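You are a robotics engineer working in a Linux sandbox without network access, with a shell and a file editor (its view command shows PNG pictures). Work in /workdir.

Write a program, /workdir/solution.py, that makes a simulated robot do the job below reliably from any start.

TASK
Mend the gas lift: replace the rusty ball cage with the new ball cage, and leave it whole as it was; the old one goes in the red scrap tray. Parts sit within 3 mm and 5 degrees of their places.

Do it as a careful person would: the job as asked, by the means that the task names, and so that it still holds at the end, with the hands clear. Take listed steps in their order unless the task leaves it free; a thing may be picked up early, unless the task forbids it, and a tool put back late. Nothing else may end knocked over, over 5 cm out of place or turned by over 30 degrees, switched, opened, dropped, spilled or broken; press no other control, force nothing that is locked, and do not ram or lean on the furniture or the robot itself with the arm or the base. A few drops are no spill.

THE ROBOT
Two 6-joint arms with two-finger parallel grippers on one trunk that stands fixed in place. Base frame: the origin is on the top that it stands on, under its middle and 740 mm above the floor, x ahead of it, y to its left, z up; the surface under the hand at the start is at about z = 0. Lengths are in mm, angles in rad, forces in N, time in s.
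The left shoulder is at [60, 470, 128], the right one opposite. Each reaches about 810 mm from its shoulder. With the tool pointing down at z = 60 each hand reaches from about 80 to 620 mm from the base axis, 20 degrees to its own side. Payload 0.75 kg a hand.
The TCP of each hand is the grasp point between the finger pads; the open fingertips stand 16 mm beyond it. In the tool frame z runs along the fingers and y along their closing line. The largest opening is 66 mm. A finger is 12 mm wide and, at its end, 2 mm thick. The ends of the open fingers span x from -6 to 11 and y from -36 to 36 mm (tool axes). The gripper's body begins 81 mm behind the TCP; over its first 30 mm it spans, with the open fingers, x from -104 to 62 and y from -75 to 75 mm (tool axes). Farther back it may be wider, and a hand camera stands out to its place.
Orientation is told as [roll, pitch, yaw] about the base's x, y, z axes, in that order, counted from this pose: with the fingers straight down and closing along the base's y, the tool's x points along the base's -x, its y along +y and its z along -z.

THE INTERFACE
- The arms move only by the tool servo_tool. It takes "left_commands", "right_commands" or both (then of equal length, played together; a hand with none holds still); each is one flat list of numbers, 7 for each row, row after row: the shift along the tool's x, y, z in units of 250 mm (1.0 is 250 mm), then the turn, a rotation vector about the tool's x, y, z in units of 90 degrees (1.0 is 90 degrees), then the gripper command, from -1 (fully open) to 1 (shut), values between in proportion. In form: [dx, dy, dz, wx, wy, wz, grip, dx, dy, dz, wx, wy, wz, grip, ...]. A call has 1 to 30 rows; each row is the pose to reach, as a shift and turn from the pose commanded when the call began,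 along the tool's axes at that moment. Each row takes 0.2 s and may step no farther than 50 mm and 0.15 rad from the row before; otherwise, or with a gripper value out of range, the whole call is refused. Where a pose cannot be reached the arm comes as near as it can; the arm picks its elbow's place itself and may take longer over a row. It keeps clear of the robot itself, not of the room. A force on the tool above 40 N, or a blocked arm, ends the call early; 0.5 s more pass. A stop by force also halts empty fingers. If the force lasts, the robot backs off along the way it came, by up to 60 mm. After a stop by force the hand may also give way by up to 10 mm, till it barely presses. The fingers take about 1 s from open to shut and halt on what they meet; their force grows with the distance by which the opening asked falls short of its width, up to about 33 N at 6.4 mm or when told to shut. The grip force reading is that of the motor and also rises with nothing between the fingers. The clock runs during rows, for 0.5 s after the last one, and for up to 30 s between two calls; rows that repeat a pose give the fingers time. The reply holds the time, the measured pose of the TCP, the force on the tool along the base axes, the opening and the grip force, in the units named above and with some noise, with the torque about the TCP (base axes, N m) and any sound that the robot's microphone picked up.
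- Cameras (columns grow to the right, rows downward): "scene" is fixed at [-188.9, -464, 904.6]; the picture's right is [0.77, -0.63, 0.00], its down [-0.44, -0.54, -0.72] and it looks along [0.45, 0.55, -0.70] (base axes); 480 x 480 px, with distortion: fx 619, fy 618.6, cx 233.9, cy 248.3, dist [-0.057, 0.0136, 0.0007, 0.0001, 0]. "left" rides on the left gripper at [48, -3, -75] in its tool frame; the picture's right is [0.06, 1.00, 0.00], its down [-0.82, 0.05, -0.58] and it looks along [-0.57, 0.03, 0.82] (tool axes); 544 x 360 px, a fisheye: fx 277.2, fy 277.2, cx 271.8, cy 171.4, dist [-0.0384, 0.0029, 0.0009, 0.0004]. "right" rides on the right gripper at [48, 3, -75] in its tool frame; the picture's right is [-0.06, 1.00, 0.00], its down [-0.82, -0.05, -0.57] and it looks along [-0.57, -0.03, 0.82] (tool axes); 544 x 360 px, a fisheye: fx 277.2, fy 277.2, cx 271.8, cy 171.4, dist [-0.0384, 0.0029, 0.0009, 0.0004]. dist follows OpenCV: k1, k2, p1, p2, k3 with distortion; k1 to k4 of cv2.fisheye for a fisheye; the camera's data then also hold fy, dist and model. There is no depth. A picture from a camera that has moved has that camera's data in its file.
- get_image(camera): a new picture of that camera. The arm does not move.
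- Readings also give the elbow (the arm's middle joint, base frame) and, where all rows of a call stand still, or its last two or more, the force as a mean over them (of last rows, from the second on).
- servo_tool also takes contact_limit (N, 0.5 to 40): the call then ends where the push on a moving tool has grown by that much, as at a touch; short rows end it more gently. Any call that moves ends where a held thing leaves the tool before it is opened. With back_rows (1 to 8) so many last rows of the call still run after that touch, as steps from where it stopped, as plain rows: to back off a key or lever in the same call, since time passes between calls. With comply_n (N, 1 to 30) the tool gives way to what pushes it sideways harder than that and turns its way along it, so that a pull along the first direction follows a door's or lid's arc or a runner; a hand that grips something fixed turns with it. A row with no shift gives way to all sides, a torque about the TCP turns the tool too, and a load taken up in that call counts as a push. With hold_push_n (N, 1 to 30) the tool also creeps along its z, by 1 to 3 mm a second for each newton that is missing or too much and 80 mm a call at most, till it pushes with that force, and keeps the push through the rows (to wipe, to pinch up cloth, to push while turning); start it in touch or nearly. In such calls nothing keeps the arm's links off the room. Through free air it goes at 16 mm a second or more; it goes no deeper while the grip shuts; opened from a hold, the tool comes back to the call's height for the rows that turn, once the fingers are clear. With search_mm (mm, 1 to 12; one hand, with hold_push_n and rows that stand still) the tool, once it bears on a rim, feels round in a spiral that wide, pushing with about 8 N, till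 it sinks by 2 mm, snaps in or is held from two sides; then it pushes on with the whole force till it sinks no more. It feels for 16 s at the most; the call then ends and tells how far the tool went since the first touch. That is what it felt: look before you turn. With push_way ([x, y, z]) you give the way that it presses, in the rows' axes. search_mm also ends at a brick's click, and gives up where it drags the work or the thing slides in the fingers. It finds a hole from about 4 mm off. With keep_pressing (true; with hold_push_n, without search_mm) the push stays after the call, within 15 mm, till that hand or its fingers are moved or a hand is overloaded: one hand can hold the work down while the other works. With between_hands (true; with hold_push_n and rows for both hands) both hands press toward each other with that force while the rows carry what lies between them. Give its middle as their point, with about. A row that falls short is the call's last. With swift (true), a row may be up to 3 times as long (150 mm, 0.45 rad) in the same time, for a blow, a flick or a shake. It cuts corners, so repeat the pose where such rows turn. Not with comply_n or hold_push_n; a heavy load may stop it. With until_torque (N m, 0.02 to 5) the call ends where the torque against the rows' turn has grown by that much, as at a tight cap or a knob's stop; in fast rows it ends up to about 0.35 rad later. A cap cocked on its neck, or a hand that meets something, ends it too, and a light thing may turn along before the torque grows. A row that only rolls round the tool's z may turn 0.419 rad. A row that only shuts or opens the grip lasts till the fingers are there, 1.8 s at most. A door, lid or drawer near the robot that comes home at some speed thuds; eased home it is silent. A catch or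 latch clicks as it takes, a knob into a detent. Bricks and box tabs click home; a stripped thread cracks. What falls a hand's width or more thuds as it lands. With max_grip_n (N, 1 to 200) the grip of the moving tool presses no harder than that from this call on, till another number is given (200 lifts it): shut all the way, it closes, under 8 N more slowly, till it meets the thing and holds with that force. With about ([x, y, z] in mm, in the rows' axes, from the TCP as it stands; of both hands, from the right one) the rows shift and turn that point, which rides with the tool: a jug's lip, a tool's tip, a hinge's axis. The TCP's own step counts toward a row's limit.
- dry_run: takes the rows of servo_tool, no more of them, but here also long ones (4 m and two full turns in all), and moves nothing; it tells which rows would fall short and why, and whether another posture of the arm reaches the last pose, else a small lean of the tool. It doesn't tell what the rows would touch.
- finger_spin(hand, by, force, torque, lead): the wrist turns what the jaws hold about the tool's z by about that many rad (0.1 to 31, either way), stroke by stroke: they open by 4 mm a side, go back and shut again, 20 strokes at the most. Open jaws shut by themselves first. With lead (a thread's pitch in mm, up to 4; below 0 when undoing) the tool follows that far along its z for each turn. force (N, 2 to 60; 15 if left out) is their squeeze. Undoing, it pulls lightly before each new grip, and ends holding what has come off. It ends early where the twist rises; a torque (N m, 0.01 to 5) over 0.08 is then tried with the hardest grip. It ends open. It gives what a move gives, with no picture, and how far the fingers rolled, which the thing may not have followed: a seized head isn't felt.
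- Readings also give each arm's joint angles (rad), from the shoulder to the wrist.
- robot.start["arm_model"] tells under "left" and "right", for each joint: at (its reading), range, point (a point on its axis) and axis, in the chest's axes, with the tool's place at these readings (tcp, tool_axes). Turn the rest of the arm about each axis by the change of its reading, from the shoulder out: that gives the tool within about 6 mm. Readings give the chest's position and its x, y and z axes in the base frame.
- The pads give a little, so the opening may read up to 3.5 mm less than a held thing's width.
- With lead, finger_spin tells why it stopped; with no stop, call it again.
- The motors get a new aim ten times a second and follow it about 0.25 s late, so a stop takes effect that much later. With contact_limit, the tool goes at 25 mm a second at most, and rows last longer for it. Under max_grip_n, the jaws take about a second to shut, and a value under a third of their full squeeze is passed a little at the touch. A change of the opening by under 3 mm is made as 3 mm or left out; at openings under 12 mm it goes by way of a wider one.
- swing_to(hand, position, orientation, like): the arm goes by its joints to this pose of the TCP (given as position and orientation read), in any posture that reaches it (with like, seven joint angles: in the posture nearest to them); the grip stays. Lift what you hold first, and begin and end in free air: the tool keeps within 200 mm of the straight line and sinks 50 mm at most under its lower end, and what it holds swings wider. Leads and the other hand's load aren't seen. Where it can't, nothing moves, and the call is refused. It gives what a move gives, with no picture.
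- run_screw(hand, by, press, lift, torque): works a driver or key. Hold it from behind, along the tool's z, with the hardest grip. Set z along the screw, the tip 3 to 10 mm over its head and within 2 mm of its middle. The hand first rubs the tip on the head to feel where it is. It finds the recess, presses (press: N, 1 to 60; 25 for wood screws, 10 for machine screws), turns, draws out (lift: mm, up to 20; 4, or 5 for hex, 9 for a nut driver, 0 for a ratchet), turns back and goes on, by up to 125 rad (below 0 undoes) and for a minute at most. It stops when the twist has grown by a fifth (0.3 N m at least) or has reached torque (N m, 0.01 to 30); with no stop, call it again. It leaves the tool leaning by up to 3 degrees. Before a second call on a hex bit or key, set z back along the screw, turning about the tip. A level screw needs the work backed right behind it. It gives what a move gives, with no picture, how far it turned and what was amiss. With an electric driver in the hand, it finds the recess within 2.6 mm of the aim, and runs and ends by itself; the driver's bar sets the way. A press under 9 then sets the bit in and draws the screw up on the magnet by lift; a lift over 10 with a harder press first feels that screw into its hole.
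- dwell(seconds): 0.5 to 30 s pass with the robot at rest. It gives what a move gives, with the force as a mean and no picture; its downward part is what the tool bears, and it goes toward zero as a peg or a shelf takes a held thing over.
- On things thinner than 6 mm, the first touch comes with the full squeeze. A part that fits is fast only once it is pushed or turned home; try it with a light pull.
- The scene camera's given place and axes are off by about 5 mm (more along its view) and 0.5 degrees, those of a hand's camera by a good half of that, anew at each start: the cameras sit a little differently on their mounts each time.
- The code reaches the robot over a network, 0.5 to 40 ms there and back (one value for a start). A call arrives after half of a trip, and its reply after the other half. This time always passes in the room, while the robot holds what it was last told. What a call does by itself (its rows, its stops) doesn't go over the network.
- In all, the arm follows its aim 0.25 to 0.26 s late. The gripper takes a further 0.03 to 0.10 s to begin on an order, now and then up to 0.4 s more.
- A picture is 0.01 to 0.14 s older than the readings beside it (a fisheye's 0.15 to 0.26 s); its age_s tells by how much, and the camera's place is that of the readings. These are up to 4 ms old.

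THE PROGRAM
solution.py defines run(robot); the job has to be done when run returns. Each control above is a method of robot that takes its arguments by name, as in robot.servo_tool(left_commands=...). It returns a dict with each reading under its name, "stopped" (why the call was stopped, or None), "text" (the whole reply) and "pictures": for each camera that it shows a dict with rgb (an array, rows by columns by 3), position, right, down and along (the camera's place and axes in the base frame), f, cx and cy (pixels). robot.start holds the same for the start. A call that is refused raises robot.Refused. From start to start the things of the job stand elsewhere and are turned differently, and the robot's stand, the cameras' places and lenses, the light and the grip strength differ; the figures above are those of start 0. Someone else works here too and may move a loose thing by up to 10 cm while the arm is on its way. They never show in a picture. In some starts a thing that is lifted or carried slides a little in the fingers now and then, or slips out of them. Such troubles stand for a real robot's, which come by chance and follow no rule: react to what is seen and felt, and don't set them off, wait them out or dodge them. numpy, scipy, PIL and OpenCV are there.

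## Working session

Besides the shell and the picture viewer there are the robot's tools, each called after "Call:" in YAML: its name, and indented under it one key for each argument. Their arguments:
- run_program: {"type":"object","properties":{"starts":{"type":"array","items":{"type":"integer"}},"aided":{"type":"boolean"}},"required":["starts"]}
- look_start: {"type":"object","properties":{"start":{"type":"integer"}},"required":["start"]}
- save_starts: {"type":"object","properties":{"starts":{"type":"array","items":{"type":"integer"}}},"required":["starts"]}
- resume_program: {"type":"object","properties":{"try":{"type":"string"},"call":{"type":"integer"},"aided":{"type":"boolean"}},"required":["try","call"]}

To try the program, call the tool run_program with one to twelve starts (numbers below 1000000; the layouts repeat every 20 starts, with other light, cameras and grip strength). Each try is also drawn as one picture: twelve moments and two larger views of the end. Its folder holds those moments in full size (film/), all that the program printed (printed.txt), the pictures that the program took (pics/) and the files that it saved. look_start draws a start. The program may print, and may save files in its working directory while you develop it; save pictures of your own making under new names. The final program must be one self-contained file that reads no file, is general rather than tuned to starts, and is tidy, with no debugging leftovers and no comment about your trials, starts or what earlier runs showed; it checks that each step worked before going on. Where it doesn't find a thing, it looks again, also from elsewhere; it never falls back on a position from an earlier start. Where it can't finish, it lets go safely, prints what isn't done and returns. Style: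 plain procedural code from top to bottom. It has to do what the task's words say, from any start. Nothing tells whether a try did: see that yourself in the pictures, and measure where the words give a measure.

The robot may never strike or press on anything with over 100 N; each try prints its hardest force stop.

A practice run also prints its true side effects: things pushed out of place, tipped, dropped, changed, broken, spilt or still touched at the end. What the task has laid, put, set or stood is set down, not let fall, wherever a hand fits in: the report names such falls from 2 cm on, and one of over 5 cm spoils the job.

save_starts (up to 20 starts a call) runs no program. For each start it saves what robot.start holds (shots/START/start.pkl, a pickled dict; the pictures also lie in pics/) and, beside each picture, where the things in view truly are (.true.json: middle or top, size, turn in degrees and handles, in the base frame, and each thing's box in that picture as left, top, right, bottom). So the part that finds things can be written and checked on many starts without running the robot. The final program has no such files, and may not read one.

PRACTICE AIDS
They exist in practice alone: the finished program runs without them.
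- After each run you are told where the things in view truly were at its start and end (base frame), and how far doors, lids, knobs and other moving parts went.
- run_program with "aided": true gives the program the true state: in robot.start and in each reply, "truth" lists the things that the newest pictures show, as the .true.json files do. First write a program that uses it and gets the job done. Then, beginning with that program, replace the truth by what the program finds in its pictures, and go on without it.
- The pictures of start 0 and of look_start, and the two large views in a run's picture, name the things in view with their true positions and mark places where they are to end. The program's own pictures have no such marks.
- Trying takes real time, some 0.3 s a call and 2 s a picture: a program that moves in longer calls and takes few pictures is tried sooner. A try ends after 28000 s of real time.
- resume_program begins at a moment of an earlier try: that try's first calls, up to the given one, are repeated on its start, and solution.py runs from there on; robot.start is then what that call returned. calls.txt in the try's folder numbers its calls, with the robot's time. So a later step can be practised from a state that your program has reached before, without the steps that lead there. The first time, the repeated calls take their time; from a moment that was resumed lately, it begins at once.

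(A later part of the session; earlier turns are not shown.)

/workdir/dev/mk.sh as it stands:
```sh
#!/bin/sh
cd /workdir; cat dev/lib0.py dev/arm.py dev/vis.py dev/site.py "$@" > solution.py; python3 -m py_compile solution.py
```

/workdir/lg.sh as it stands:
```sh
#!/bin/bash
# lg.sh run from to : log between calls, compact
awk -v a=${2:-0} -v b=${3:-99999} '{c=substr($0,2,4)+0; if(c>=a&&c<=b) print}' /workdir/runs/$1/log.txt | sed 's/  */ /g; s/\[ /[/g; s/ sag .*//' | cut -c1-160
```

```bash
cd /workdir; for s in 1 2 5 9; do echo "#### $s"; ./lg.sh 023_start$s | grep "calib\|=====\|fit_lift\|grip 0\|descended\|load\|look" | awk '/brass washer park/{p=1} /calib/{print} p' | grep -v "descended False" | head -22 | cut -c1-120; done
```

```text
#### 1
[2 1.9] calib True [45.0 3.6 -73.9]
[59 72.4] ===== brass washer park real 81
[62 78.2] look p009 tip [359.2 -158.5 263.9] w 41.9
[62 78.2] fit_lift 0.67 moves tip by [0.3 -0.0 0.4] off [0.3 -0.1 0.3 -1.8 -0.2 -0.7] [360.1 -159.9]
[66 82.0] descended True miss [0.1 0.3 7.8]
[68 83.9] grip 0 -> 26.8 tip [360.2 -160.6 233.2] F [-1.4 -0.5 0.6]
[71 89.6] look p010 tip [271.4 -338.5 108.3] w 26.8
[71 89.6] load brass washer [2.3 -0.0 16.4] [2.1 -0.1]
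[79 96.7] descended True miss [0.4 0.2 11.8]
[82 100.3] ===== column park real 117
[85 106.2] look p011 tip [359.1 -161.0 265.6] w 63.7
[85 106.2] fit_lift 0.69 moves tip by [-0.5 -0.2 -0.1] off [0.3 -0.1 0.3 -1.8 -0.1 -0.9] [360.0 -159.9]
[88 111.1] look p012 tip [361.9 -158.2 181.1] w 63.7
[94 116.1] grip 0 -> 48.1 tip [359.5 -161.0 171.5] F [2.4 1.6 -0.4]
[97 124.9] look p013 tip [474.8 -397.8 207.2] w 48.1
[97 124.9] load column [49.4 0.4 102.4] [-27.1 -0.3]
[106 132.8] descended True miss [1.9 1.0 12.7]
[109 137.4] ===== fibre washer park real 172
[112 142.9] look p014 tip [358.6 -159.6 265.7] w 38.2
[112 142.9] fit_lift 0.67 moves tip by [0.3 -0.1 1.0] off [0.3 -0.1 0.1 -1.9 0.0 -0.8] [360.1 -159.9]
[118 149.0] grip 0 -> 7.8 tip [359.3 -160.7 227.1] F [2.3 4.5 5.1]
[123 154.1] look p015 tip [361.0 -159.1 263.3] w 37.7
#### 2
[2 1.9] calib True [49.3 3.0 -79.8]
[49 62.8] ===== brass washer park real 83
[52 69.1] look p007 tip [289.6 -87.0 262.1] w 41.4
[52 69.1] fit_lift 0.77 moves tip by [-0.0 0.2 1.1] off [0.6 -0.4 -0.0 -1.3 -1.0 2.9] [290.0 -85.8]
[56 73.0] descended True miss [0.1 1.4 10.9]
[58 74.8] grip 0 -> 24.9 tip [290.0 -84.7 236.1] F [-2.0 -4.0 0.0]
[63 79.7] look p008 tip [290.6 -84.5 259.4] w 40.9
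[63 79.7] fit_lift 0.76 moves tip by [-0.3 -0.0 0.1] off [0.7 -0.4 -0.0 -1.4 -0.9 3.0] [290.0 -85.8]
[67 83.5] descended True miss [-0.7 0.7 11.0]
[69 85.3] grip 0 -> 26.1 tip [289.3 -85.1 236.1] F [-0.8 -2.4 -0.3]
[72 91.4] look p009 tip [271.1 -336.2 110.9] w 25.9
[72 91.4] load brass washer [3.5 -0.0 16.3] [2.4 0.6]
[79 97.7] descended True miss [-0.5 -0.3 14.1]
[82 101.8] ===== column park real 182
[85 108.5] look p010 tip [291.3 -86.0 260.7] w 63.7
[85 108.5] fit_lift 0.68 moves tip by [0.2 -0.5 0.8] off [0.6 -0.5 -0.1 -1.3 -0.8 2.9] [290.0 -85.8]
[88 113.5] look p011 tip [292.5 -85.6 184.8] w 63.7
[95 119.1] grip 0 -> 49.6 tip [292.2 -84.3 175.0] F [3.1 1.0 6.0]
[98 128.7] look p012 tip [478.3 -395.2 210.6] w 49.6
[98 128.7] load column [53.9 0.2 99.6] [-28.7 -0.2]
[105 134.9] descended True miss [1.9 0.5 16.4]
[108 139.3] ===== fibre washer park real 232
#### 5
[2 2.0] calib True [43.9 6.6 -77.7]
[56 68.5] ===== brass washer park real 74
[59 75.0] look p007 tip [250.2 -114.9 262.8] w 41.4
[59 75.0] fit_lift 0.73 moves tip by [-0.1 -0.7 -0.3] off [-0.8 -0.2 0.3 4.4 -0.4 -1.8] [249.8 -115.2]
[63 78.9] descended True miss [-0.7 0.1 7.7]
[65 81.0] grip 0 -> 24.9 tip [249.0 -115.7 232.9] F [1.8 3.0 1.2]
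[70 86.0] look p008 tip [249.4 -112.7 262.4] w 40.9
[70 86.0] fit_lift 0.74 moves tip by [-0.5 0.2 -0.0] off [-0.7 -0.2 0.3 4.4 -0.4 -1.9] [249.7 -115.1]
[76 91.4] descended True miss [-0.0 0.0 7.7]
[78 93.5] grip 0 -> 24.9 tip [248.8 -116.6 233.3] F [-2.8 -5.3 -0.5]
[83 98.9] look p009 tip [250.3 -113.2 264.4] w 41.7
[83 98.9] fit_lift 0.76 moves tip by [0.2 0.0 0.4] off [-0.8 -0.2 0.3 4.4 -0.4 -1.9] [249.7 -115.1]
[87 102.8] descended True miss [-0.1 0.4 8.2]
[89 105.0] grip 0 -> 24.9 tip [249.6 -114.2 233.4] F [0.7 0.3 0.0]
[94 110.0] look p010 tip [250.0 -115.5 263.8] w 42.0
[94 110.0] fit_lift 0.67 moves tip by [0.1 0.2 -0.9] off [-0.8 -0.2 0.4 4.5 -0.6 -1.9] [249.7 -115.1]
[100 115.4] descended True miss [-0.2 0.6 7.2]
[102 117.5] grip 0 -> 24.9 tip [249.2 -114.4 232.4] F [1.9 4.0 3.2]
[107 122.5] look p011 tip [249.1 -114.3 264.8] w 42.0
[107 122.5] fit_lift 0.68 moves tip by [-0.1 -0.2 -0.0] off [-0.7 -0.2 0.5 4.4 -0.5 -1.9] [249.7 -115.1]
[113 128.0] descended True miss [-0.2 0.3 7.3]
[115 130.1] grip 0 -> 25.8 tip [249.4 -114.1 232.3] F [1.0 3.0 4.0]
#### 9
[2 1.9] calib True [46.3 2.5 -77.0]
[45 60.9] ===== brass washer park real 74
[48 67.0] look p007 tip [212.3 -87.5 265.4] w 41.5
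[48 67.0] fit_lift 0.74 moves tip by [-0.9 0.4 -0.9] off [1.0 -0.8 0.7 0.6 -1.3 -0.1] [212.4 -85.4]
[53 71.5] descended True miss [0.2 0.5 8.5]
[55 73.5] grip 0 -> 25.1 tip [212.3 -85.9 234.1] F [-2.9 -7.6 0.7]
[60 78.4] look p008 tip [214.1 -83.3 257.0] w 40.9
[60 78.4] fit_lift 0.78 moves tip by [-0.3 0.2 -1.1] off [1.1 -0.8 1.0 0.5 -1.5 0.0] [212.4 -85.3]
[64 82.5] descended True miss [0.2 1.0 7.3]
[66 84.6] grip 0 -> 24.9 tip [212.2 -84.5 232.7] F [0.2 -0.3 -0.3]
[71 89.5] look p009 tip [213.7 -83.7 262.8] w 40.9
[71 89.5] fit_lift 0.74 moves tip by [-0.2 0.0 0.4] off [1.0 -0.9 1.0 0.7 -1.6 0.1] [212.4 -85.3]
[79 96.1] descended True miss [-0.1 0.2 7.7]
[81 98.0] grip 0 -> 25.1 tip [211.6 -85.1 232.8] F [-2.4 -5.6 0.0]
[86 102.9] look p010 tip [211.2 -84.5 264.1] w 40.9
[86 102.9] fit_lift 0.77 moves tip by [0.4 -0.5 0.4] off [1.0 -0.9 1.1 0.6 -1.6 0.1] [212.4 -85.3]
[92 108.1] descended True miss [-0.2 -0.2 8.1]
[94 110.1] grip 0 -> 25.1 tip [212.3 -85.8 233.2] F [0.3 0.2 0.8]
[99 115.0] look p011 tip [212.2 -85.7 263.2] w 40.9
[99 115.0] fit_lift 0.78 moves tip by [0.7 -0.2 -0.4] off [1.0 -1.0 1.2 0.4 -1.7 -0.0] [212.4 -85.3]
[105 120.3] descended True miss [-0.5 -0.5 7.6]
[107 122.3] grip 0 -> 24.9 tip [212.2 -87.0 233.0] F [1.1 2.8 1.2]
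```

```bash
cd /workdir && ls && cat mk.sh lg.sh && cat src/a_base.py
```

```text
__pycache__
dev
lg.sh
mk.sh
pics
runs
shots
solution.py
src
src_v1
start0
v
#!/bin/bash
# mk.sh [resume tuple] [experiment.py] -> dev build ; mk.sh final -> clean build
cd /workdir
cat src/a_base.py src/b_vision.py src/c_find.py src/d_move.py src/e_job.py > solution.py
if [ "$1" != final ]; then cat src/dev.py >> solution.py; echo "RESUME = ${1:-None}" >> solution.py; [ -n "$2" ] && cat $2 >> solution.py; fi
python3 -c "import ast;ast.parse(open('solution.py').read())"; wc -l solution.py
#!/bin/bash
# lg.sh run from to : log between calls, compact
awk -v a=${2:-0} -v b=${3:-99999} '{c=substr($0,2,4)+0; if(c>=a&&c<=b) print}' /workdir/runs/$1/log.txt | sed 's/  */ /g; s/\[ /[/g; s/ sag .*//' | cut -c1-160
"""Replaces the rusty ball cage of the gas lift with the new one, using the right arm and its camera.

Lengths are in mm, in the base frame. A part's foot is the middle of its underside."""
from itertools import islice
from types import SimpleNamespace

import cv2
import numpy as np
from scipy.spatial.transform import Rotation

UP = np.array([0., 0., 1.])

# The arm: its six moving joints, how far friction lets each trail its aim, and how far each may be misread.
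JOINTS = [0, 1, 3, 4, 5, 6]
FINE_JOINTS = [0, 2, 4]
PLAY = np.array([3., 17., 8., 4., 5., 4.]) / 1000
MISREADING = np.radians([1.5, .5, .8, 3.5, 1.3, 3.])
DRIFT = np.radians([.25, .25, .3, .4, .4, .4])

# The hand, in tool axes: the middle of the fingertips, a finger's outline and edges, and balls that cover the hand.
HOME_AXES = np.diag([-1., 1., -1.])
FULL_OPENING = 66.
TIP = np.array([2.5, 0., 16.])
FINGER_OUTLINE = np.array([[8.5, -.8, 16], [8.5, 3, 16], [17, 24, -28], [26, 8, -34], [26, 40, -40], [0, 90, -70],
                           [-30, 60, -70], [-33, 6, -65], [-3, -.8, 16]])
FINGER_EDGES = np.array([[[6.7, 0, 16], [-1.7, 0, 16]], [[-2.4, 0, 15], [-19.4, 4.75, -30]],
                         [[7.4, 1.85, 16], [13.4, 16.7, -16]]])
BODY_BALLS = np.array([[x, y, -101, 20] for x in np.linspace(-88, 46, 5) for y in np.linspace(-59, 59, 5)])
FINGER_BALLS = np.array([[0, y * side, z, r] for side in (-1, 1)
                         for y, z, r in ((0, 6, 12), (22, 6, 14), (40, -25, 22), (45, -60, 25))] + [[48, 0, -75, 25]])

# The bench: the robot's trunk (x, y, radius, top), the TCP's height for crossing, and places to look from (distance
# and azimuth from the shoulder). Counted from the lift: the walls behind it and to its right, and the leaflet's corner.
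TRUNK = [[0, 0, 55, 45], [0, 0, 30, 2000]]
CRUISE = 292.
LOOKOUTS = [(330, 58), (400, 78), (440, 62), (330, 30), (260, 85), (430, 35), (220, 10), (400, 8), (190, 50)]
BACK_WALL, SIDE_WALL = 363, -490
LEAFLET, LEAFLET_FACING = np.array([171, 7, 0]), np.array([-.89, 0, .46])
TRAY_SIZE, TRAY_FLOOR, PEG_SEAT = (90, 130), 4, 19

# The lift: its plate, and the profiles (radius, height) of its clamp and of what stays on it.
PLATE = np.array([[56, 60.6, 8], [-56, 60.6, 8], [-56, -60.6, 8], [56, -60.6, 8]])
CLAMP = [(36, 9), (36, 60)]
ROD_TOP = 249.5
ROD = [(4, 216), (4, ROD_TOP - 1), (3, ROD_TOP)]
CORE = [[(14, 60), (14, 148)], [(5, 150), (5, 196)], [(11, 200), (11, 212)], [(13, 212), (13, 216)], ROD]

# The loose parts: height of the seat, profile inside the bevels, radius of the hole, height of the fingertips' hold,
# opening when gripped, and tint.
GREY = (.32, .33, .35)
PARTS = {
    'cap': (225, [(27, 0), (27, 27.7), (23.1, 35)], 0, 12, 52.4, GREY),
    'clip': (238, [(10.4, .4), (10.4, 9.6)], 4.3, 1.5, 20, (.53, .4, .07)),
    'brass washer': (233, [(13.8, .2), (13.8, 3.8)], 4.6, 0, 26.4, (.46, .38, .16)),
    'column': (73, [(25, 0), (25, 115), (23.1, 159.5)], 4.6, 105, 49, GREY),
    'fibre washer': (226, [(11.9, .1), (11.9, 3.4)], 4.6, 1.2, 22.7, (.59, .21, .2)),
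    'race': (222, [(12.8, .2), (12.8, 3.8)], 4.6, 0, 24.4, GREY),
    'rusty cage': (216, [(11.6, .7), (11.6, 5.3)], 4.6, 2, 22.4, (.48, .31, .21)),
    'new cage': (216, [(11.6, .7), (11.6, 5.3)], 4.6, 1, 22.4, GREY),
}
PUSH_FITS = ('clip', 'cap')

# Where the column has little room: its foot's height before and after, and the height of the point to keep on the axis.
COLUMN_NARROWS = [(241, 220, 0), (161, 143, 0), (102, 66, 105)]


class Trouble(Exception):
    """The job cannot go on."""


class Missed(Exception):
    """A part is not where, or not held as, it should be; the step is worth another try."""


class Slipped(Missed):
    """The held part has left the fingers."""


# ---------------------------------------------------------------- geometry

def unit(v):
    return np.asarray(v, float) / np.linalg.norm(v)


def turn(vector):
    return cv2.Rodrigues(np.asarray(vector, float))[0]


def turn_of(R):
    return Rotation.from_matrix(R).as_rotvec()


def at_height(p, z):
    return np.array([p[0], p[1], z], float)


def level(azimuth):
    return np.array([np.cos(np.radians(azimuth)), np.sin(np.radians(azimuth)), 0.])


def tool_axes(azimuth, dip=90.):
    """The fingers point toward the azimuth and dip below level (degrees); they close on a level line."""
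    z = level(azimuth) * np.cos(np.radians(dip)) - UP * np.sin(np.radians(dip))
    y = level(azimuth + 90)
    return np.column_stack([np.cross(y, z), y, z])


# ---------------------------------------------------------------- the arm

def make_arm(robot, hand):
    model, chest = robot.start['arm_model'][hand], np.array(robot.start['chest position'], float)
    arm = SimpleNamespace(
        robot=robot, hand=hand, zero=np.array(model['at'])[JOINTS], limits=np.array(model['range'])[JOINTS],
        points=np.array(model['point'])[JOINTS] + chest, axes=[unit(model['axis'][j]) for j in JOINTS],
        tcp=np.array(model['tcp']) + chest, tool=Rotation.from_matrix(np.array(model['tool_axes']).T).as_matrix(),
        offset=np.zeros(6), sag=np.zeros(6), way=np.zeros(6), grip=-1., drag=0., held=None, snapped=False)
    take_reading(arm, robot.start)
    arm.motor, arm.home = arm.q, (arm.p, arm.R)
    camera = robot.start['pictures'][hand]
    arm.eye = arm.R.T @ (camera['position'] - arm.p)
    arm.lens = turn(turn_of(arm.R.T @ np.column_stack([camera['right'], camera['down'], camera['along']])))
    return arm


def forward(arm, q):
    """Place and axes of the TCP, the Jacobian, and the joints' places."""
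    R, shift, points, axes = np.eye(3), np.zeros(3), [], []
    for point, axis, angle in zip(arm.points, arm.axes, q - arm.zero):
        points.append(R @ point + shift)
        axes.append(R @ axis)
        Q = turn(axis * angle)
        shift, R = shift + R @ (point - Q @ point), R @ Q
    p, points, axes = R @ arm.tcp + shift, np.array(points), np.array(axes)
    return p, R @ arm.tool, np.vstack([np.cross(axes, p - points).T, axes.T]), points


def inverse(arm, p, R, q):
    """Motor angles that truly put the TCP there, or None."""
    weight = np.array([1, 1, 1, 200, 200, 200.])
    for _ in range(40):
        p1, R1, J, _ = forward(arm, q + arm.offset)
        miss, J = np.r_[p - p1, turn_of(R @ R1.T)] * weight, J * weight[:, None]
        if np.abs(miss).max() < .02:
            return q
        change = np.linalg.solve(J.T @ J + 25 * np.eye(6), J.T @ miss)
        q = np.clip(q + change * min(1, .3 / np.abs(change).max()), arm.limits[:, 0] + .05, arm.limits[:, 1] - .05)
    return None


def take_reading(arm, reply):
    """Fuses the read pose and joint angles into one set of motor angles."""
    def read(name):
        return np.array(reply[f'{arm.hand}_{name}'], float)
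    q = read('joint angles')[JOINTS]
    p, R, J, _ = forward(arm, q)
    read_axes = Rotation.from_euler('xyz', read('orientation')).as_matrix() @ HOME_AXES
    weight = 1 / np.array([.08, .08, .08, .002, .002, .002])
    miss, J = np.r_[read('position') - p, turn_of(read_axes @ R.T)] * weight, J * weight[:, None]
    arm.q = q + np.linalg.solve(J.T @ J + np.eye(6) / .0012 ** 2, J.T @ miss)
    arm.reply, arm.force, arm.width = reply, read('ft_force'), float(read('gripper_width'))
    arm.snapped |= 'snap' in reply['text']
    set_offset(arm, arm.offset)


def set_offset(arm, offset):
    """The offset is what the true joint angles have beyond the read ones."""
    arm.offset = offset
    arm.p, arm.R, arm.J, _ = forward(arm, arm.q + offset)


def drive(arm, aims):
    """Plays motor aims as rows, with rows put in between long steps. Tells whether they all ran."""
    rows = []
    for start, end in zip([arm.motor] + aims, aims):
        (p0, R0), (p1, R1) = forward(arm, start)[:2], forward(arm, end)[:2]
        count = 1 + int(max(np.linalg.norm(p1 - p0) / 45, np.linalg.norm(turn_of(R0.T @ R1)) / .135))
        rows += [start + (end - start) * k / count for k in range(1, count + 1)]
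    for first in range(0, len(rows), 30):
        (p0, R0), numbers = forward(arm, arm.motor)[:2], []
        for arm.motor in rows[first:first + 30]:
            p, R = forward(arm, arm.motor)[:2]
            numbers += [*(R0.T @ (p - p0) / 250), *(turn_of(R0.T @ R) / (np.pi / 2)), arm.grip]
        take_reading(arm, arm.robot.servo_tool(**{f'{arm.hand}_commands': [float(x) for x in numbers]}))
        if arm.reply['stopped'] or 'approached as far' in arm.reply['text']:
            arm.motor, arm.way = arm.q, np.zeros(6)
            return False
    return True


def follow(arm, path):
    """Moves along motor angles, leading each joint by its play, and learns how the joints sag."""
    start = arm.q
    ways = np.clip(np.diff([start] + path, axis=0) / .0005, -1, 1)
    aims = [q + arm.sag + PLAY * way for q, way in zip(path, ways)]
    taut = ways[-1] * np.isin(range(6), FINE_JOINTS)
    if not drive(arm, [start + arm.sag + .8 * PLAY * ways[0]] + aims + [aims[-1], path[-1] + arm.sag + PLAY * taut]):
        return False
    arm.way = taut
    arm.sag = np.clip(arm.sag + np.where(np.abs(arm.q - start) > .02, .6, .25) * (path[-1] - arm.q), -.06, .06)
    return True


def nudge(arm, point, shift):
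    """Shifts a point of the tool a little, by the three joints with the least play."""
    J = (arm.J[:3] + np.cross(arm.J[3:].T, arm.R @ point).T)[:, FINE_JOINTS]
    angles = np.zeros(6)
    angles[FINE_JOINTS] = np.linalg.solve(J, shift)
    angles[FINE_JOINTS] *= np.abs(angles[FINE_JOINTS]) * np.linalg.norm(J, axis=0) > .1
    way = np.where(angles == 0, arm.way, np.sign(angles))
    aim, arm.way = arm.motor + angles + .8 * PLAY * (way - arm.way), way
    return drive(arm, [aim])


def set_grip(arm, opening):
    arm.grip = 1 - 2 * min(opening, FULL_OPENING) / FULL_OPENING
    drive(arm, [arm.motor] * 2)


def place_of(arm, point):
    return arm.p + arm.R @ point


def bearing(arm, p):
    """The azimuth of a place as seen from the shoulder, in degrees."""
    return np.degrees(np.arctan2(*(p - arm.points[0])[1::-1]))
```

```bash
cd /workdir && cat src/b_vision.py src/c_find.py
```

```text
# ---------------------------------------------------------------- shapes

def circle(centre, axis, radius, count=48):
    u = unit(np.cross(axis, [.3, 1., .1]))
    v, angle = np.cross(axis, u), np.arange(count)[:, None] * 2 * np.pi / count
    return centre + radius * (np.cos(angle) * u + np.sin(angle) * v), np.cos(angle) * v - np.sin(angle) * u


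def segment(p, q, count=12):
    return p + (q - p) * ((np.arange(count) + .5) / count)[:, None], np.tile(unit(q - p), (count, 1))


def join(lines):
    return tuple(np.concatenate(x) for x in zip(*lines))


def outline(eye, solids):
    """Points and tangents on the rims and flanks of round solids, each given by its foot, axis and profile."""
    lines = []
    for foot, axis, profile in solids:
        out = eye - foot - axis * ((eye - foot) @ axis)
        near = min(profile[0][0] / np.linalg.norm(out), .999)
        long = np.r_[False, np.diff(profile, axis=0)[:, 1] > 15, False]
        for k, (radius, z) in enumerate(profile):
            if not (long[k] and long[k + 1]):
                lines.append(circle(foot + z * axis, axis, radius))
            for side in (1, -1) * int(long[k]):
                way = near * unit(out) + side * np.sqrt(1 - near ** 2) * np.cross(axis, unit(out))
                lower_radius, lower = profile[k - 1]
                lines.append(segment(foot + (lower + 2) * axis + lower_radius * way, foot + (z - 2) * axis + radius * way,
                                     int(8 + (z - lower) / 6)))
    return join(lines)


def hidden(X, eye, solids):
    """Which points lie behind one of the solids."""
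    behind = np.zeros(len(X), bool)
    for foot, axis, profile in solids:
        start_z, ray_z = (eye - foot) @ axis, (X - eye) @ axis + 1e-9
        start, ray = eye - foot - start_z * axis, X - eye - ray_z[:, None] * axis
        a, b = (ray * ray).sum(1) + 1e-9, ray @ start
        for (lower_radius, lower), (radius, z) in zip(profile, profile[1:]):
            root = np.sqrt(np.maximum(b * b - a * (start @ start - (min(lower_radius, radius) - .15) ** 2), 0))
            ends = np.sort([(lower + .1 - start_z) / ray_z, (z - .1 - start_z) / ray_z], axis=0)
            behind |= np.maximum((-b - root) / a, ends[0]).clip(0) < np.minimum((root - b) / a, ends[1]).clip(None, 1)
    return behind


# ---------------------------------------------------------------- pictures

def make_picture(data):
    rgb = cv2.GaussianBlur(data['rgb'].astype(np.float32), (0, 0), .6)
    return SimpleNamespace(rgb=rgb, data=data, mask=np.zeros(rgb.shape[:2], np.uint8), eye=np.array(data['position']),
                           axes=np.column_stack([data['right'], data['down'], data['along']]))


def project(pic, X):
    """Pixels of points given in the camera's axes."""
    c, k, off_axis = pic.data, pic.data['dist'], np.hypot(X[..., 0], X[..., 1]) + 1e-9
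    angle = np.arctan2(off_axis, X[..., 2])
    if c['model'] == 'fisheye':
        size = angle * np.polyval([k[3], k[2], k[1], k[0], 1], angle ** 2)
    else:
        slope = np.tan(np.minimum(angle, 1.))
        size = slope * np.polyval([k[4], k[1], k[0], 1], slope ** 2)
    return X[..., :2] * (size / off_axis)[..., None] * [c['f'], c['fy']] + [c['cx'], c['cy']]


def pixels(pic, X):
    return project(pic, (X - pic.eye) @ pic.axes)


def sample(image, px):
    return cv2.remap(image, px.astype(np.float32), None, cv2.INTER_LINEAR, borderMode=cv2.BORDER_REPLICATE)


def in_view(pic, px):
    size = np.array(pic.mask.shape[::-1])
    cell = np.clip(px, 0, size - 1).astype(int)
    return ((px > 2) & (px < size - 3)).all(-1) & (pic.mask[cell[..., 1], cell[..., 0]] == 0)


def look(arm):
    """A picture of the hand's camera, with the fingers masked."""
    pic = make_picture(arm.robot.get_image(camera=arm.hand)['pictures'][arm.hand])
    for side in (-1, 1):
        corners = (FINGER_OUTLINE + [0, arm.width / 2, 0]) * [1, side, 1]
        rim = join([segment(p, q) for p, q in zip(corners, np.roll(corners, -1, 0))])[0]
        cv2.fillPoly(pic.mask, [np.round(project(pic, (rim - arm.eye) @ arm.lens)).astype(np.int32)], 1)
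    pic.eye, pic.axes = arm.p + arm.R @ arm.eye, arm.R @ arm.lens
    return pic


def image_lines(pic, X, T):
    """Pixels and normals of edge points given in the camera's axes."""
    px = project(pic, X)
    along = project(pic, X + .05 * T) - px
    return px, along[:, ::-1] * [1, -1] / (np.linalg.norm(along, axis=1)[:, None] + 1e-12)


def nearest_edges(pic, px, normal, reach):
    """Distance along each normal to the likeliest edge, and that edge's contrast."""
    steps = np.arange(-reach - .5, reach + .6, .5)
    at, along = px[:, None] + normal[:, None] * steps[:, None], (normal[:, ::-1] * [1, -1])[:, None]
    profile = sum(sample(pic.rgb, at + k * along) for k in (-1, 0, 1)) / 3
    slope = np.linalg.norm(profile[:, 2:] - profile[:, :-2], axis=2)
    peak = (slope[:, 1:-1] >= slope[:, :-2]) & (slope[:, 1:-1] > slope[:, 2:])
    best = (peak * np.sqrt(slope[:, 1:-1]) * np.exp(-(steps[2:-2] / reach) ** 2)).argmax(1)
    before, top, after = (slope[np.arange(len(px)), best + k] for k in range(3))
    shift = .25 * np.clip((before - after) / (before - 2 * top + after - 1e-6), -1, 1)
    return steps[best + 2] + shift, top * peak.any(1)


def fit_edges(pic, model, mean, spread, start=None, reaches=(6, 4, 3, 2, 2)):
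    """Fits a model, which gives points, tangents and which of them show, to the picture's edges.

    The prior is mean + spread @ unit noise. Gives the values, the share of points on an edge, and the new spread."""
    u = np.zeros(len(mean)) if start is None else np.linalg.solve(spread, start - mean)
    for reach in reaches:
        x = mean + spread @ u
        X, T, shown = model(x, True)
        px, normal = image_lines(pic, X, T)
        shown = shown & in_view(pic, px)
        if shown.sum() < 12:
            return mean, 0., spread
        px, normal = px[shown], normal[shown]
        distance, contrast = nearest_edges(pic, px, normal, reach)
        J = np.column_stack([((project(pic, model(x + e, False)[0][shown]) - px) * normal).sum(1) * 100
                             for e in spread.T / 100])
        miss = distance
        for width in (1, .6, .35, .25):
            weight = np.clip((contrast - 2) / 8, 0, 1) / (1 + (miss / (width * reach)) ** 2) ** 2
            information = J.T @ (J * weight[:, None]) + np.eye(len(u))
            change = np.linalg.solve(information, J.T @ (weight * distance) - u)
            miss = distance - J @ change
        u = u + change
    share = np.mean((np.abs(miss) < .8) & (contrast > 4))
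    return mean + spread @ u, share, spread @ np.linalg.cholesky(np.linalg.inv(information))


def edge_field(rgb, valid):
    """Each pixel's edge direction as a doubled angle, about 1 long on clear edges."""
    rgb = cv2.GaussianBlur(rgb, (0, 0), .8)
    gx, gy = cv2.Sobel(rgb, -1, 1, 0) / 8, cv2.Sobel(rgb, -1, 0, 1) / 8
    field = np.dstack([(gx * gx - gy * gy).sum(2), 2 * (gx * gy).sum(2)])
    return field * (valid / (np.linalg.norm(field, axis=2) + 12))[..., None].astype(np.float32)


def best_shift(field, px, normal, reach):
    """The shift in the picture that lays these points best on its edges, and how well."""
    steps = np.arange(-reach, reach + 1, 1.5)
    shifts = np.stack(np.meshgrid(steps, steps), -1).reshape(-1, 2)
    found = cv2.remap(field, (px + shifts[:, None]).astype(np.float32), None, cv2.INTER_LINEAR)
    match = found[..., 0] * (normal[:, 0] ** 2 - normal[:, 1] ** 2) + found[..., 1] * 2 * normal[:, 0] * normal[:, 1]
    score = (match * np.abs(match)).mean(1)
    return shifts[score.argmax()], score.max()


def top_view(pic, centre, reach, cell):
    """The level plane through the centre as seen from above: colours, what shows, and each cell's place."""
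    steps = np.arange(-reach, reach + cell / 2, cell)
    X = centre + np.stack(np.broadcast_arrays(steps, steps[:, None], 0), -1)
    px = pixels(pic, X)
    return sample(pic.rgb, px), in_view(pic, px), X


def tint(rgb):
    """Colour without brightness."""
    return (rgb + 3.) / (np.sum(rgb + 3., axis=-1, keepdims=True))


# ---------------------------------------------------------------- finding things

def calibrate_camera(arm, pic):
    """Finds the camera's true mount from the edges of the open fingers."""
    pic.mask[:] = 0
    X, T = join([segment(*(edge + [0, arm.width / 2, 0]) * [1, side, 1], 20) for edge in FINGER_EDGES for side in (-1, 1)])

    def model(x, _):
        axes = turn(x[3:]) @ arm.lens
        return (X - x[:3]) @ axes, T @ axes, np.ones(len(X), bool)
    x, share, _ = fit_edges(pic, model, np.r_[arm.eye, 0, 0, 0], np.diag([3, 3, 3, .005, .005, .005]),
                            reaches=(16, 12, 8, 4, 2, 2))
    if share > .7:
        arm.eye, arm.lens = x[:3], turn(x[3:]) @ arm.lens
    return share > .7


def search(pic, part, around, reach):
    """The likeliest places of a part's foot on the level of a given place, best first."""
    cell, score = max(part.radius / 14, np.linalg.norm(around + part.height * UP - pic.eye) / 330), 0.
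    for radius, height in part.profile[-2 if part.hole == 0 else -1:] + [(part.hole, part.height)] * (part.hole > 0):
        rgb, valid, X = top_view(pic, around + height * UP, reach + 2 * part.radius, cell)
        steps = np.arange(-int(radius / cell) - 3, int(radius / cell) + 4)
        distance, angle = np.hypot(steps, steps[:, None]) * cell, 2 * np.arctan2(steps[:, None], steps)
        ring = np.exp(-((distance - radius) / cell) ** 2)
        field = edge_field(rgb, valid)
        score = score + sum(cv2.filter2D(field[..., k], -1, ring * wave(angle) / ring.sum())
                            for k, wave in enumerate((np.cos, np.sin))) * (1 if radius > part.hole else .4)
    steps = np.arange(-int(part.radius / cell), int(part.radius / cell) + 1) * cell
    face = np.abs(np.hypot(steps, steps[:, None]) - .68 * part.radius) < .15 * part.radius
    colour = tint(cv2.filter2D(rgb, -1, face / face.sum()))
    score = score * np.exp(-(np.linalg.norm(colour - part.tint, axis=2) / .16) ** 2)
    peaks = np.argwhere((score == cv2.dilate(score, np.ones((15, 15)))) & (score > .12))
    return [at_height(X[i, j], around[2]) for i, j in sorted(peaks, key=lambda ij: -score[ij[0], ij[1]])[:4]]


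def fit_part(pic, part, foot, axis, spread, blockers=(), reach=0):
    """A part's foot and axis from its edges, and the share of them that fit. The spread is (mm, mm high, rad)."""
    def pose(x):
        tilted = turn([x[3], x[4], 0]) @ axis
        return x[:3] - part.hold * tilted, tilted

    def model(x, check):
        foot, axis = pose(x)
        solid, top = [(foot, axis, part.profile)], foot + part.height * axis
        lines = [outline(pic.eye, solid)] + [circle(end, axis, part.hole, 24) for end in (top, foot + part.profile[0][1] * axis) if part.hole]
        X, T = join(lines)
        shown = check and ~hidden(X, pic.eye, solid)
        if check and part.hole:
            ray = pic.eye - X[-24:]
            shown[-24:] = np.linalg.norm(X[-24:] + ray * ((top - X[-24:]) @ axis / (ray @ axis))[:, None] - top, axis=1) < part.hole
        return (X - pic.eye) @ pic.axes, T @ pic.axes, check and shown & ~hidden(X, pic.eye, blockers)
    mean, spread = np.r_[foot + part.hold * axis, 0, 0], np.diag(np.array(spread)[[0, 0, 1, 2, 2]])
    start = align(pic, model, mean, spread, mean, reach) if reach else mean
    x, share, _ = fit_edges(pic, model, mean, spread, start, (4, 3, 2, 2))
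    return *pose(x), share


def align(pic, model, mean, spread, x, reach, groups=(slice(None),)):
    """A rough fit: each group of a model's points is shifted as a whole to where it matches best."""
    field = edge_field(pic.rgb, pic.mask == 0)
    X, T, shown = model(x, True)
    px, normal = image_lines(pic, X, T)
    shown, shift, used = shown & in_view(pic, px), np.zeros_like(px), np.zeros(len(px), bool)
    for group in groups:
        points = np.arange(len(px))[group][shown[group]]
        if len(points) > 15:
            shift[points], used[points] = best_shift(field, px[points], normal[points], reach)[0], True
    J = np.column_stack([(project(pic, model(x + e, False)[0][used]) - px[used]).ravel() * 100 for e in spread.T / 100])
    pull = J.T @ shift[used].ravel() / 50 - np.linalg.solve(spread, x - mean)
    return x + spread @ np.linalg.solve(J.T @ J / 50 + np.eye(len(x)), pull)


def plate_edges(centre, yaw):
    corners = centre + PLATE @ turn(yaw * UP).T
    return join([segment(.92 * p + .08 * q, .08 * p + .92 * q, 20) for p, q in zip(corners, np.roll(corners, -1, 0))])


def lift_solids(site, centre):
    """The solids of the lift as it stands now, leaving out those that the column covers."""
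    covered = site.parts['column'] in site.stack
    return [(centre, UP, profile) for profile in ([ROD] if covered else CORE)] + [
        (centre + part.seat * UP, UP, part.profile) for part in site.stack if not covered or part.seat + part.height > 230]


def fit_lift(arm, pic, site, reaches):
    """Fits the joints' offsets and the lift's place and yaw to the lift's edges."""
    def model(x, check):
        p, R = forward(arm, arm.q + x[:6])[:2]
        eye, axes, centre = p + R @ arm.eye, R @ arm.lens, np.r_[x[6:8], 0]
        solids = lift_solids(site, centre)
        X, T = join([plate_edges(centre, x[8]), outline(eye, solids)])
        load = [(p + R @ arm.held.foot, R @ arm.held.axis, arm.held.profile)] if arm.held else []
        return (X - eye) @ axes, T @ axes, check and ~hidden(X, eye, solids + [(centre, UP, CLAMP)] + load)
    x = mean = np.r_[site.offset, site.centre[:2], site.yaw]
    spread = np.linalg.cholesky(site.spread @ site.spread.T + np.diag(np.r_[DRIFT, 0, 0, 0] ** 2))
    for reach in reaches:
        x = align(pic, model, mean, spread, x, reach, (slice(80), slice(80, None)))
    return fit_edges(pic, model, mean, spread, x)


def adopt(arm, pic, site, x, spread):
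    """Takes over a fit of the lift. The offsets change with the posture, so only those of the upright hand are kept."""
    set_offset(arm, x[:6])
    site.centre = np.r_[x[6:8], 0]
    if arm.R[2, 2] < -.97:
        site.offset, site.yaw, site.spread = x[:6], x[8], spread
    pic.eye, pic.axes = arm.p + arm.R @ arm.eye, arm.R @ arm.lens


def plate_yaw(pic, centre):
    field, scores = edge_field(pic.rgb, pic.mask == 0), {}
    for yaw in np.radians(np.arange(0, 180, 6)):
        X, T = plate_edges(centre, yaw)
        scores[yaw] = best_shift(field, *image_lines(pic, (X - pic.eye) @ pic.axes, T @ pic.axes), 30)[1]
    return max(scores, key=scores.get)
```

```bash
cd /workdir && cat src/d_move.py src/dev.py
```

```text
# ---------------------------------------------------------------- moving about

def obstacles(site):
    """Rows of x, y, radius and top for the upright things that the arm must keep clear of."""
    rows = list(TRUNK)
    if site.centre is not None:
        rows += [[*site.centre[:2], 48, 62], [*site.centre[:2], 14, ROD_TOP]]
        rows += [[*site.centre[:2], part.radius, part.seat + part.height] for part in site.stack]
    rows += [[*part.place[:2], part.radius, part.place[2] + part.height]
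             for part in site.parts.values() if part.place is not None]
    return np.array(rows, float)


def clearance(arm, site, q, with_fingers):
    """The least gap between the room and the forearm and hand, with or without the fingers and their load."""
    p, R, _, joints = forward(arm, q + arm.offset)
    hand = [BODY_BALLS, FINGER_BALLS] if with_fingers else [BODY_BALLS]
    if with_fingers and arm.held:
        part = arm.held
        hand.append([[*(part.foot + part.axis * z), part.radius] for z in np.arange(.8 * part.radius, part.height + 15, 20)])
    hand = np.concatenate(hand)
    links = np.r_[np.linspace(joints[2], joints[4], 12), np.linspace(joints[4], p - 110 * R[:, 2], 3)]
    X, radii = np.r_[p + hand[:, :3] @ R.T, links], np.r_[hand[:, 3], np.full(len(links), 35.)]
    things = obstacles(site)
    beside = np.linalg.norm(X[:, None, :2] - things[:, :2], axis=2) - things[:, 2]
    gaps = [np.hypot(beside.clip(0), (X[:, 2:] - things[:, 3]).clip(0)).min(1)]
    if site.centre is not None:
        X = X - site.centre
        gaps += [BACK_WALL - X[:, 0], X[:, 1] - SIDE_WALL,
                 np.hypot(((X - LEAFLET) @ LEAFLET_FACING).clip(0), (LEAFLET[1] - X[:, 1]).clip(0))]
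    return (np.min(gaps, axis=0) - radii).min()


def straight(arm, q, p, R, stride=30.):
    """Motor angles along the straight line from q to a pose, or None."""
    p0, R0 = forward(arm, q + arm.offset)[:2]
    swing = turn_of(R0.T @ R)
    count, path = 1 + int(max(np.linalg.norm(p - p0) / stride, np.linalg.norm(swing) / .09)), []
    for k in range(1, count + 1):
        q = inverse(arm, p0 + (p - p0) * k / count, R0 @ turn(swing * k / count), q)
        if q is None:
            return None
        path.append(q)
    return path


def reaching(arm, p, R):
    """Motor angles for a pose in the arm's usual posture, or None."""
    return inverse(arm, p, R, np.r_[np.radians(bearing(arm, p)), .3, 1.2, 0, 1.5, 0])


def ladder(arm, p, R, skew):
    """Corners that lead from a pose to the height for crossing: straight up, and on inward where that is out of reach."""
    cruise, inward = CRUISE + (arm.held.hold if arm.held else 0), -level(bearing(arm, p) + skew)
    upward = [at_height(p, z) for z in np.arange(cruise, p[2], -30.)]
    slanted = [at_height(p + inward * distance, cruise) for distance in range(20, 300, 20)]
    corners = []
    for choices in (upward, slanted):
        if p[2] < cruise and not any(corner[2] == cruise for corner in corners):
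            corners += islice((c for c in choices if reaching(arm, c + 8 * UP, R) is not None), 1)
    return [(corner, R) for corner in corners]


def route(arm, site, p, R):
    """Motor angles along a clear way to a pose, or None: direct if it is short, else up, across and down."""
    for skew in [None] * int(np.linalg.norm((p - arm.p)[:2]) < 90) + [0, 25, -25]:
        corners = [] if skew is None else ladder(arm, arm.p, arm.R, skew) + ladder(arm, p, R, skew)[::-1]
        path = [arm.q]
        for corner in corners + [(p, R)]:
            sideways = np.linalg.norm((corner[0] - forward(arm, path[-1] + arm.offset)[0])[:2]) > 6
            leg = straight(arm, path[-1], *corner)
            if leg is None or min(clearance(arm, site, q, sideways) for q in leg) < 5:
                break
            path += leg
        else:
            return path[1:]
    return None


def check_moved(arm, done):
    part = arm.held
    if part and arm.width < part.width - 4:
        arm.held, part.place = None, at_height(place_of(arm, part.foot), 0)
        raise Slipped('it slipped out of the fingers')
    if not done:
        raise Missed('the arm was stopped on its way')


def travel(arm, site, point, target, R):
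    """Brings a point of the tool to the target, clear of everything. Tells whether there was a way."""
    path = route(arm, site, target - R @ point, R)
    if path:
        check_moved(arm, follow(arm, path))
    return bool(path)


def must_travel(arm, site, point, target, R):
    if not travel(arm, site, point, target, R):
        raise Trouble(f'there is no clear way to {np.round(target)}')


def slide(arm, point, target, R=None, stride=12.):
    """Brings a point of the tool straight to the target, where the way is known to be clear."""
    R = arm.R if R is None else R
    path = straight(arm, arm.q, target - R @ point, R, stride)
    if path is None:
        raise Trouble(f'{np.round(target)} is out of reach')
    check_moved(arm, follow(arm, path))


def rise(arm, height):
    slide(arm, TIP, place_of(arm, TIP) + height * UP)


def descend(arm, point, target, press=5., step=2.2):
    """Lowers a point of the tool to the target in short steps, steering it sideways on the way.

    Tells whether it came to bear on something, or snapped in, first. Friction shows in the force, so only its rise counts."""
    free, owed, arm.snapped = max(arm.force[2], arm.drag), 0., False
    while True:
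        miss, before = target - place_of(arm, point), arm.p[2]
        if miss[2] > -.5:
            return False
        left = max(-miss[2] - min(owed, 1.5), .6)
        down = left / max(round(left / step), 1)
        check_moved(arm, nudge(arm, point, at_height(.7 * miss, -down)))
        sunk = before - arm.p[2]
        owed = max(owed + down - sunk, 0)
        if arm.snapped or sunk < .6 * down and (arm.force[2] > free + press or owed > 1.2 * press):
            return True
        if sunk > .6 * down and owed < 1.5:
            free = arm.drag = max(arm.force[2], .5 * (free + arm.force[2]))


def ease(arm):
    """Takes the push off the tool without lifting it."""
    arm.way = np.zeros(6)
    drive(arm, [np.where(np.isin(range(6), FINE_JOINTS), arm.q + arm.sag, arm.motor)])


def choose_axes(arm, site, target, dips):
    """The plainest orientation in which the fingertips reach a place with room to spare, or None."""
    best = -np.inf, None
    for dip in dips:
        for swivel in (0, 20, -20, 40, -40, 60, -60):
            R = tool_axes(bearing(arm, target) + swivel, dip)
            postures = [reaching(arm, target + z * UP - R @ TIP, R) for z in (-5, 40, 90)]
            if all(q is not None for q in postures):
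                gap = min(clearance(arm, site, q, False) for q in postures)
                merit = min(gap, 30) - abs(swivel) / 8 - (dips[0] - dip) / 3
                if gap > 8 and merit > best[0]:
                    best = merit, R
    return best[1]


# ---- dev only
import pickle, time, traceback, copy, functools
np.set_printoptions(precision=1, suppress=True, linewidth=200, floatmode='fixed')
D = SimpleNamespace(n=0, calls=0, arm=None, site=None, log=open('log.txt', 'w'), depth=0, t0=time.time())
def LOG(*a):
    print(f"[{D.calls:4d} {D.arm.reply['clock'] if D.arm else 0:6.1f}]" + ' ' * D.depth, *a, file=D.log, flush=True)
class Counted:
    def __init__(self, robot): self.robot = robot; self.start = robot.start; self.Refused = robot.Refused
    def __getattr__(self, name):
        def call(**k):
            r = getattr(self.robot, name)(**k); D.calls += 1
            if r.get('stopped'): LOG('STOPPED', r['stopped'])
            extra = [l for l in r['text'].split('\n') if any(w in l for w in ('sound', 'hear', 'approached', 'click', 'thud'))]
            if extra: LOG('TEXT', extra)
            if 'truth' in r and name == 'get_image': D.truth = r['truth']
            return r
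        return call
def state():
    a = {k: v for k, v in vars(D.arm).items() if k not in ('robot',)}
    a['reply'] = {k: v for k, v in a['reply'].items() if k not in ('pictures', 'truth')}
    return a, D.site
def wrap(name, before=None, after=None):
    f = globals()[name]
    @functools.wraps(f)
    def g(*a, **k):
        if before: before(*a, **k)
        r = f(*a, **k)
        if after: after(r, *a, **k)
        return r
    globals()[name] = g
def truth_of(words):
    return [(t['name'], t.get('centre'), t.get('tilt')) for t in getattr(D, 'truth', []) if any(w in t['name'] for w in words) and 'arm' not in t['name']]
def after_look(pic, arm):
    D.n += 1; pickle.dump((pic.data, state(), getattr(D, 'truth', None)), open(f'p{D.n:03d}.pkl', 'wb')); LOG(f'look p{D.n:03d} tip', place_of(arm, TIP), 'w', arm.width)
def before_carry(arm, site, name, deliver):
    D.site = site; pickle.dump((state(), D.n), open(f's_{D.calls}.pkl', 'wb')); LOG('=====', name, deliver.__name__, f'real {time.time() - D.t0:.0f}')
def set_site(arm, site): D.arm, D.site = arm, site
wrap('look', after=after_look)
wrap('find_lift', before=set_site)
wrap('carry', before=before_carry)
wrap('calibrate_camera', after=lambda r, arm, pic: LOG('calib', r, arm.eye))
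wrap('fit_lift', after=lambda r, arm, *a, **k: LOG(f'fit_lift {r[1]:.2f} moves tip by', (lambda p, R, *_: p + R @ TIP)(*forward(arm, arm.q + r[0][:6])) - place_of(arm, TIP), 'off', np.degrees(r[0][:6]), r[0][6:8]))
wrap('fit_part', after=lambda r, pic, part, foot, *a, **k: (r[2] > .4 or a[1][0] < 5) and LOG(f'fit_part {part.name} {r[2]:.2f}', r[0], 'd', r[0] - foot, 'tilt', np.degrees(r[1][:2])))
wrap('measure_load', after=lambda r, arm, pic: LOG('load', arm.held.name, arm.held.foot, np.degrees(arm.held.axis[:2])))
wrap('nudge', after=lambda r, arm, point, shift: LOG('  nudge', shift, '->', place_of(arm, point), 'F', arm.force, 'w', arm.width))
wrap('descend', before=lambda arm, point, target, *a: LOG('descend', place_of(arm, point), 'to', target, a, 'F', arm.force), after=lambda r, arm, point, target, *a: LOG('descended', r, 'miss', place_of(arm, point) - target))
wrap('slide', after=lambda r, arm, point, target, *a, **k: LOG('slide', target, 'miss', place_of(arm, point) - target, 'F', arm.force))
wrap('travel', after=lambda r, arm, site, point, target, R: LOG('travel', r, target, 'miss', place_of(arm, point) - target, np.degrees(turn_of(arm.R @ R.T)), 'sag', arm.sag * 1000))
wrap('set_grip', after=lambda r, arm, w: LOG('grip', w, '->', arm.width, 'tip', place_of(arm, TIP), 'F', arm.force))
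wrap('ease', after=lambda r, arm: LOG('ease tip', place_of(arm, TIP), 'F', arm.force))
wrap('share_of', after=lambda r, c, pic, spot, radius: radius < 60 and LOG(f'share_of {r:.2f}', spot))
wrap('spot_tray', after=lambda r, pic: LOG('tray', r))
FL = open('follow.txt', 'w')
def before_follow(arm, path): D.f = (arm.q.copy(), arm.sag.copy(), np.clip(np.diff([arm.q] + path, axis=0) / .0005, -1, 1)[-1], path[-1], len(path), arm.held.name if arm.held else '', getattr(arm, 'play', PLAY).copy())
wrap('follow', before=before_follow, after=lambda r, arm, path: (FL.write(repr((D.calls, r, D.f[4], D.f[5], [x.tolist() for x in (*D.f[:4], arm.q, D.f[6])])) + '\n'), FL.flush()))
_print = print
def print(*a, **k):
    _print(*a, **k)
    if 'file' not in k: LOG('PRINT', *a)
_run = run
def run(robot):
    robot = Counted(robot)
    if not RESUME: return _run(robot)
    (a, site), D.n = pickle.load(open(f'/workdir/runs/{RESUME[0]}/s_{RESUME[1]}.pkl', 'rb')); D.calls = RESUME[1]
    a.setdefault('snapped', False); vars(site).setdefault('offset', a['offset'])
    arm = SimpleNamespace(**a); arm.robot = robot; set_site(arm, site)
    for name, part in site.parts.items():
        vars(part).update({k: v for k, v in vars(make_part(name)).items() if k != 'place'})
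    covering = ['cap', 'clip', 'brass washer', 'column', 'fibre washer', 'race']
    steps = [(name, park) for name in covering] + [('rusty cage', scrap)] + [(name, put_on) for name in ['new cage'] + covering[::-1]]
    try:
        if 'experiment' in globals(): return experiment(arm, site)
        for step in steps[RESUME[2]:RESUME[3]]: carry(arm, site, *step)
    except Trouble as t: print('Stopped:', t)
    pickle.dump((state(), D.n), open(f's_{D.calls}.pkl', 'wb'))
```

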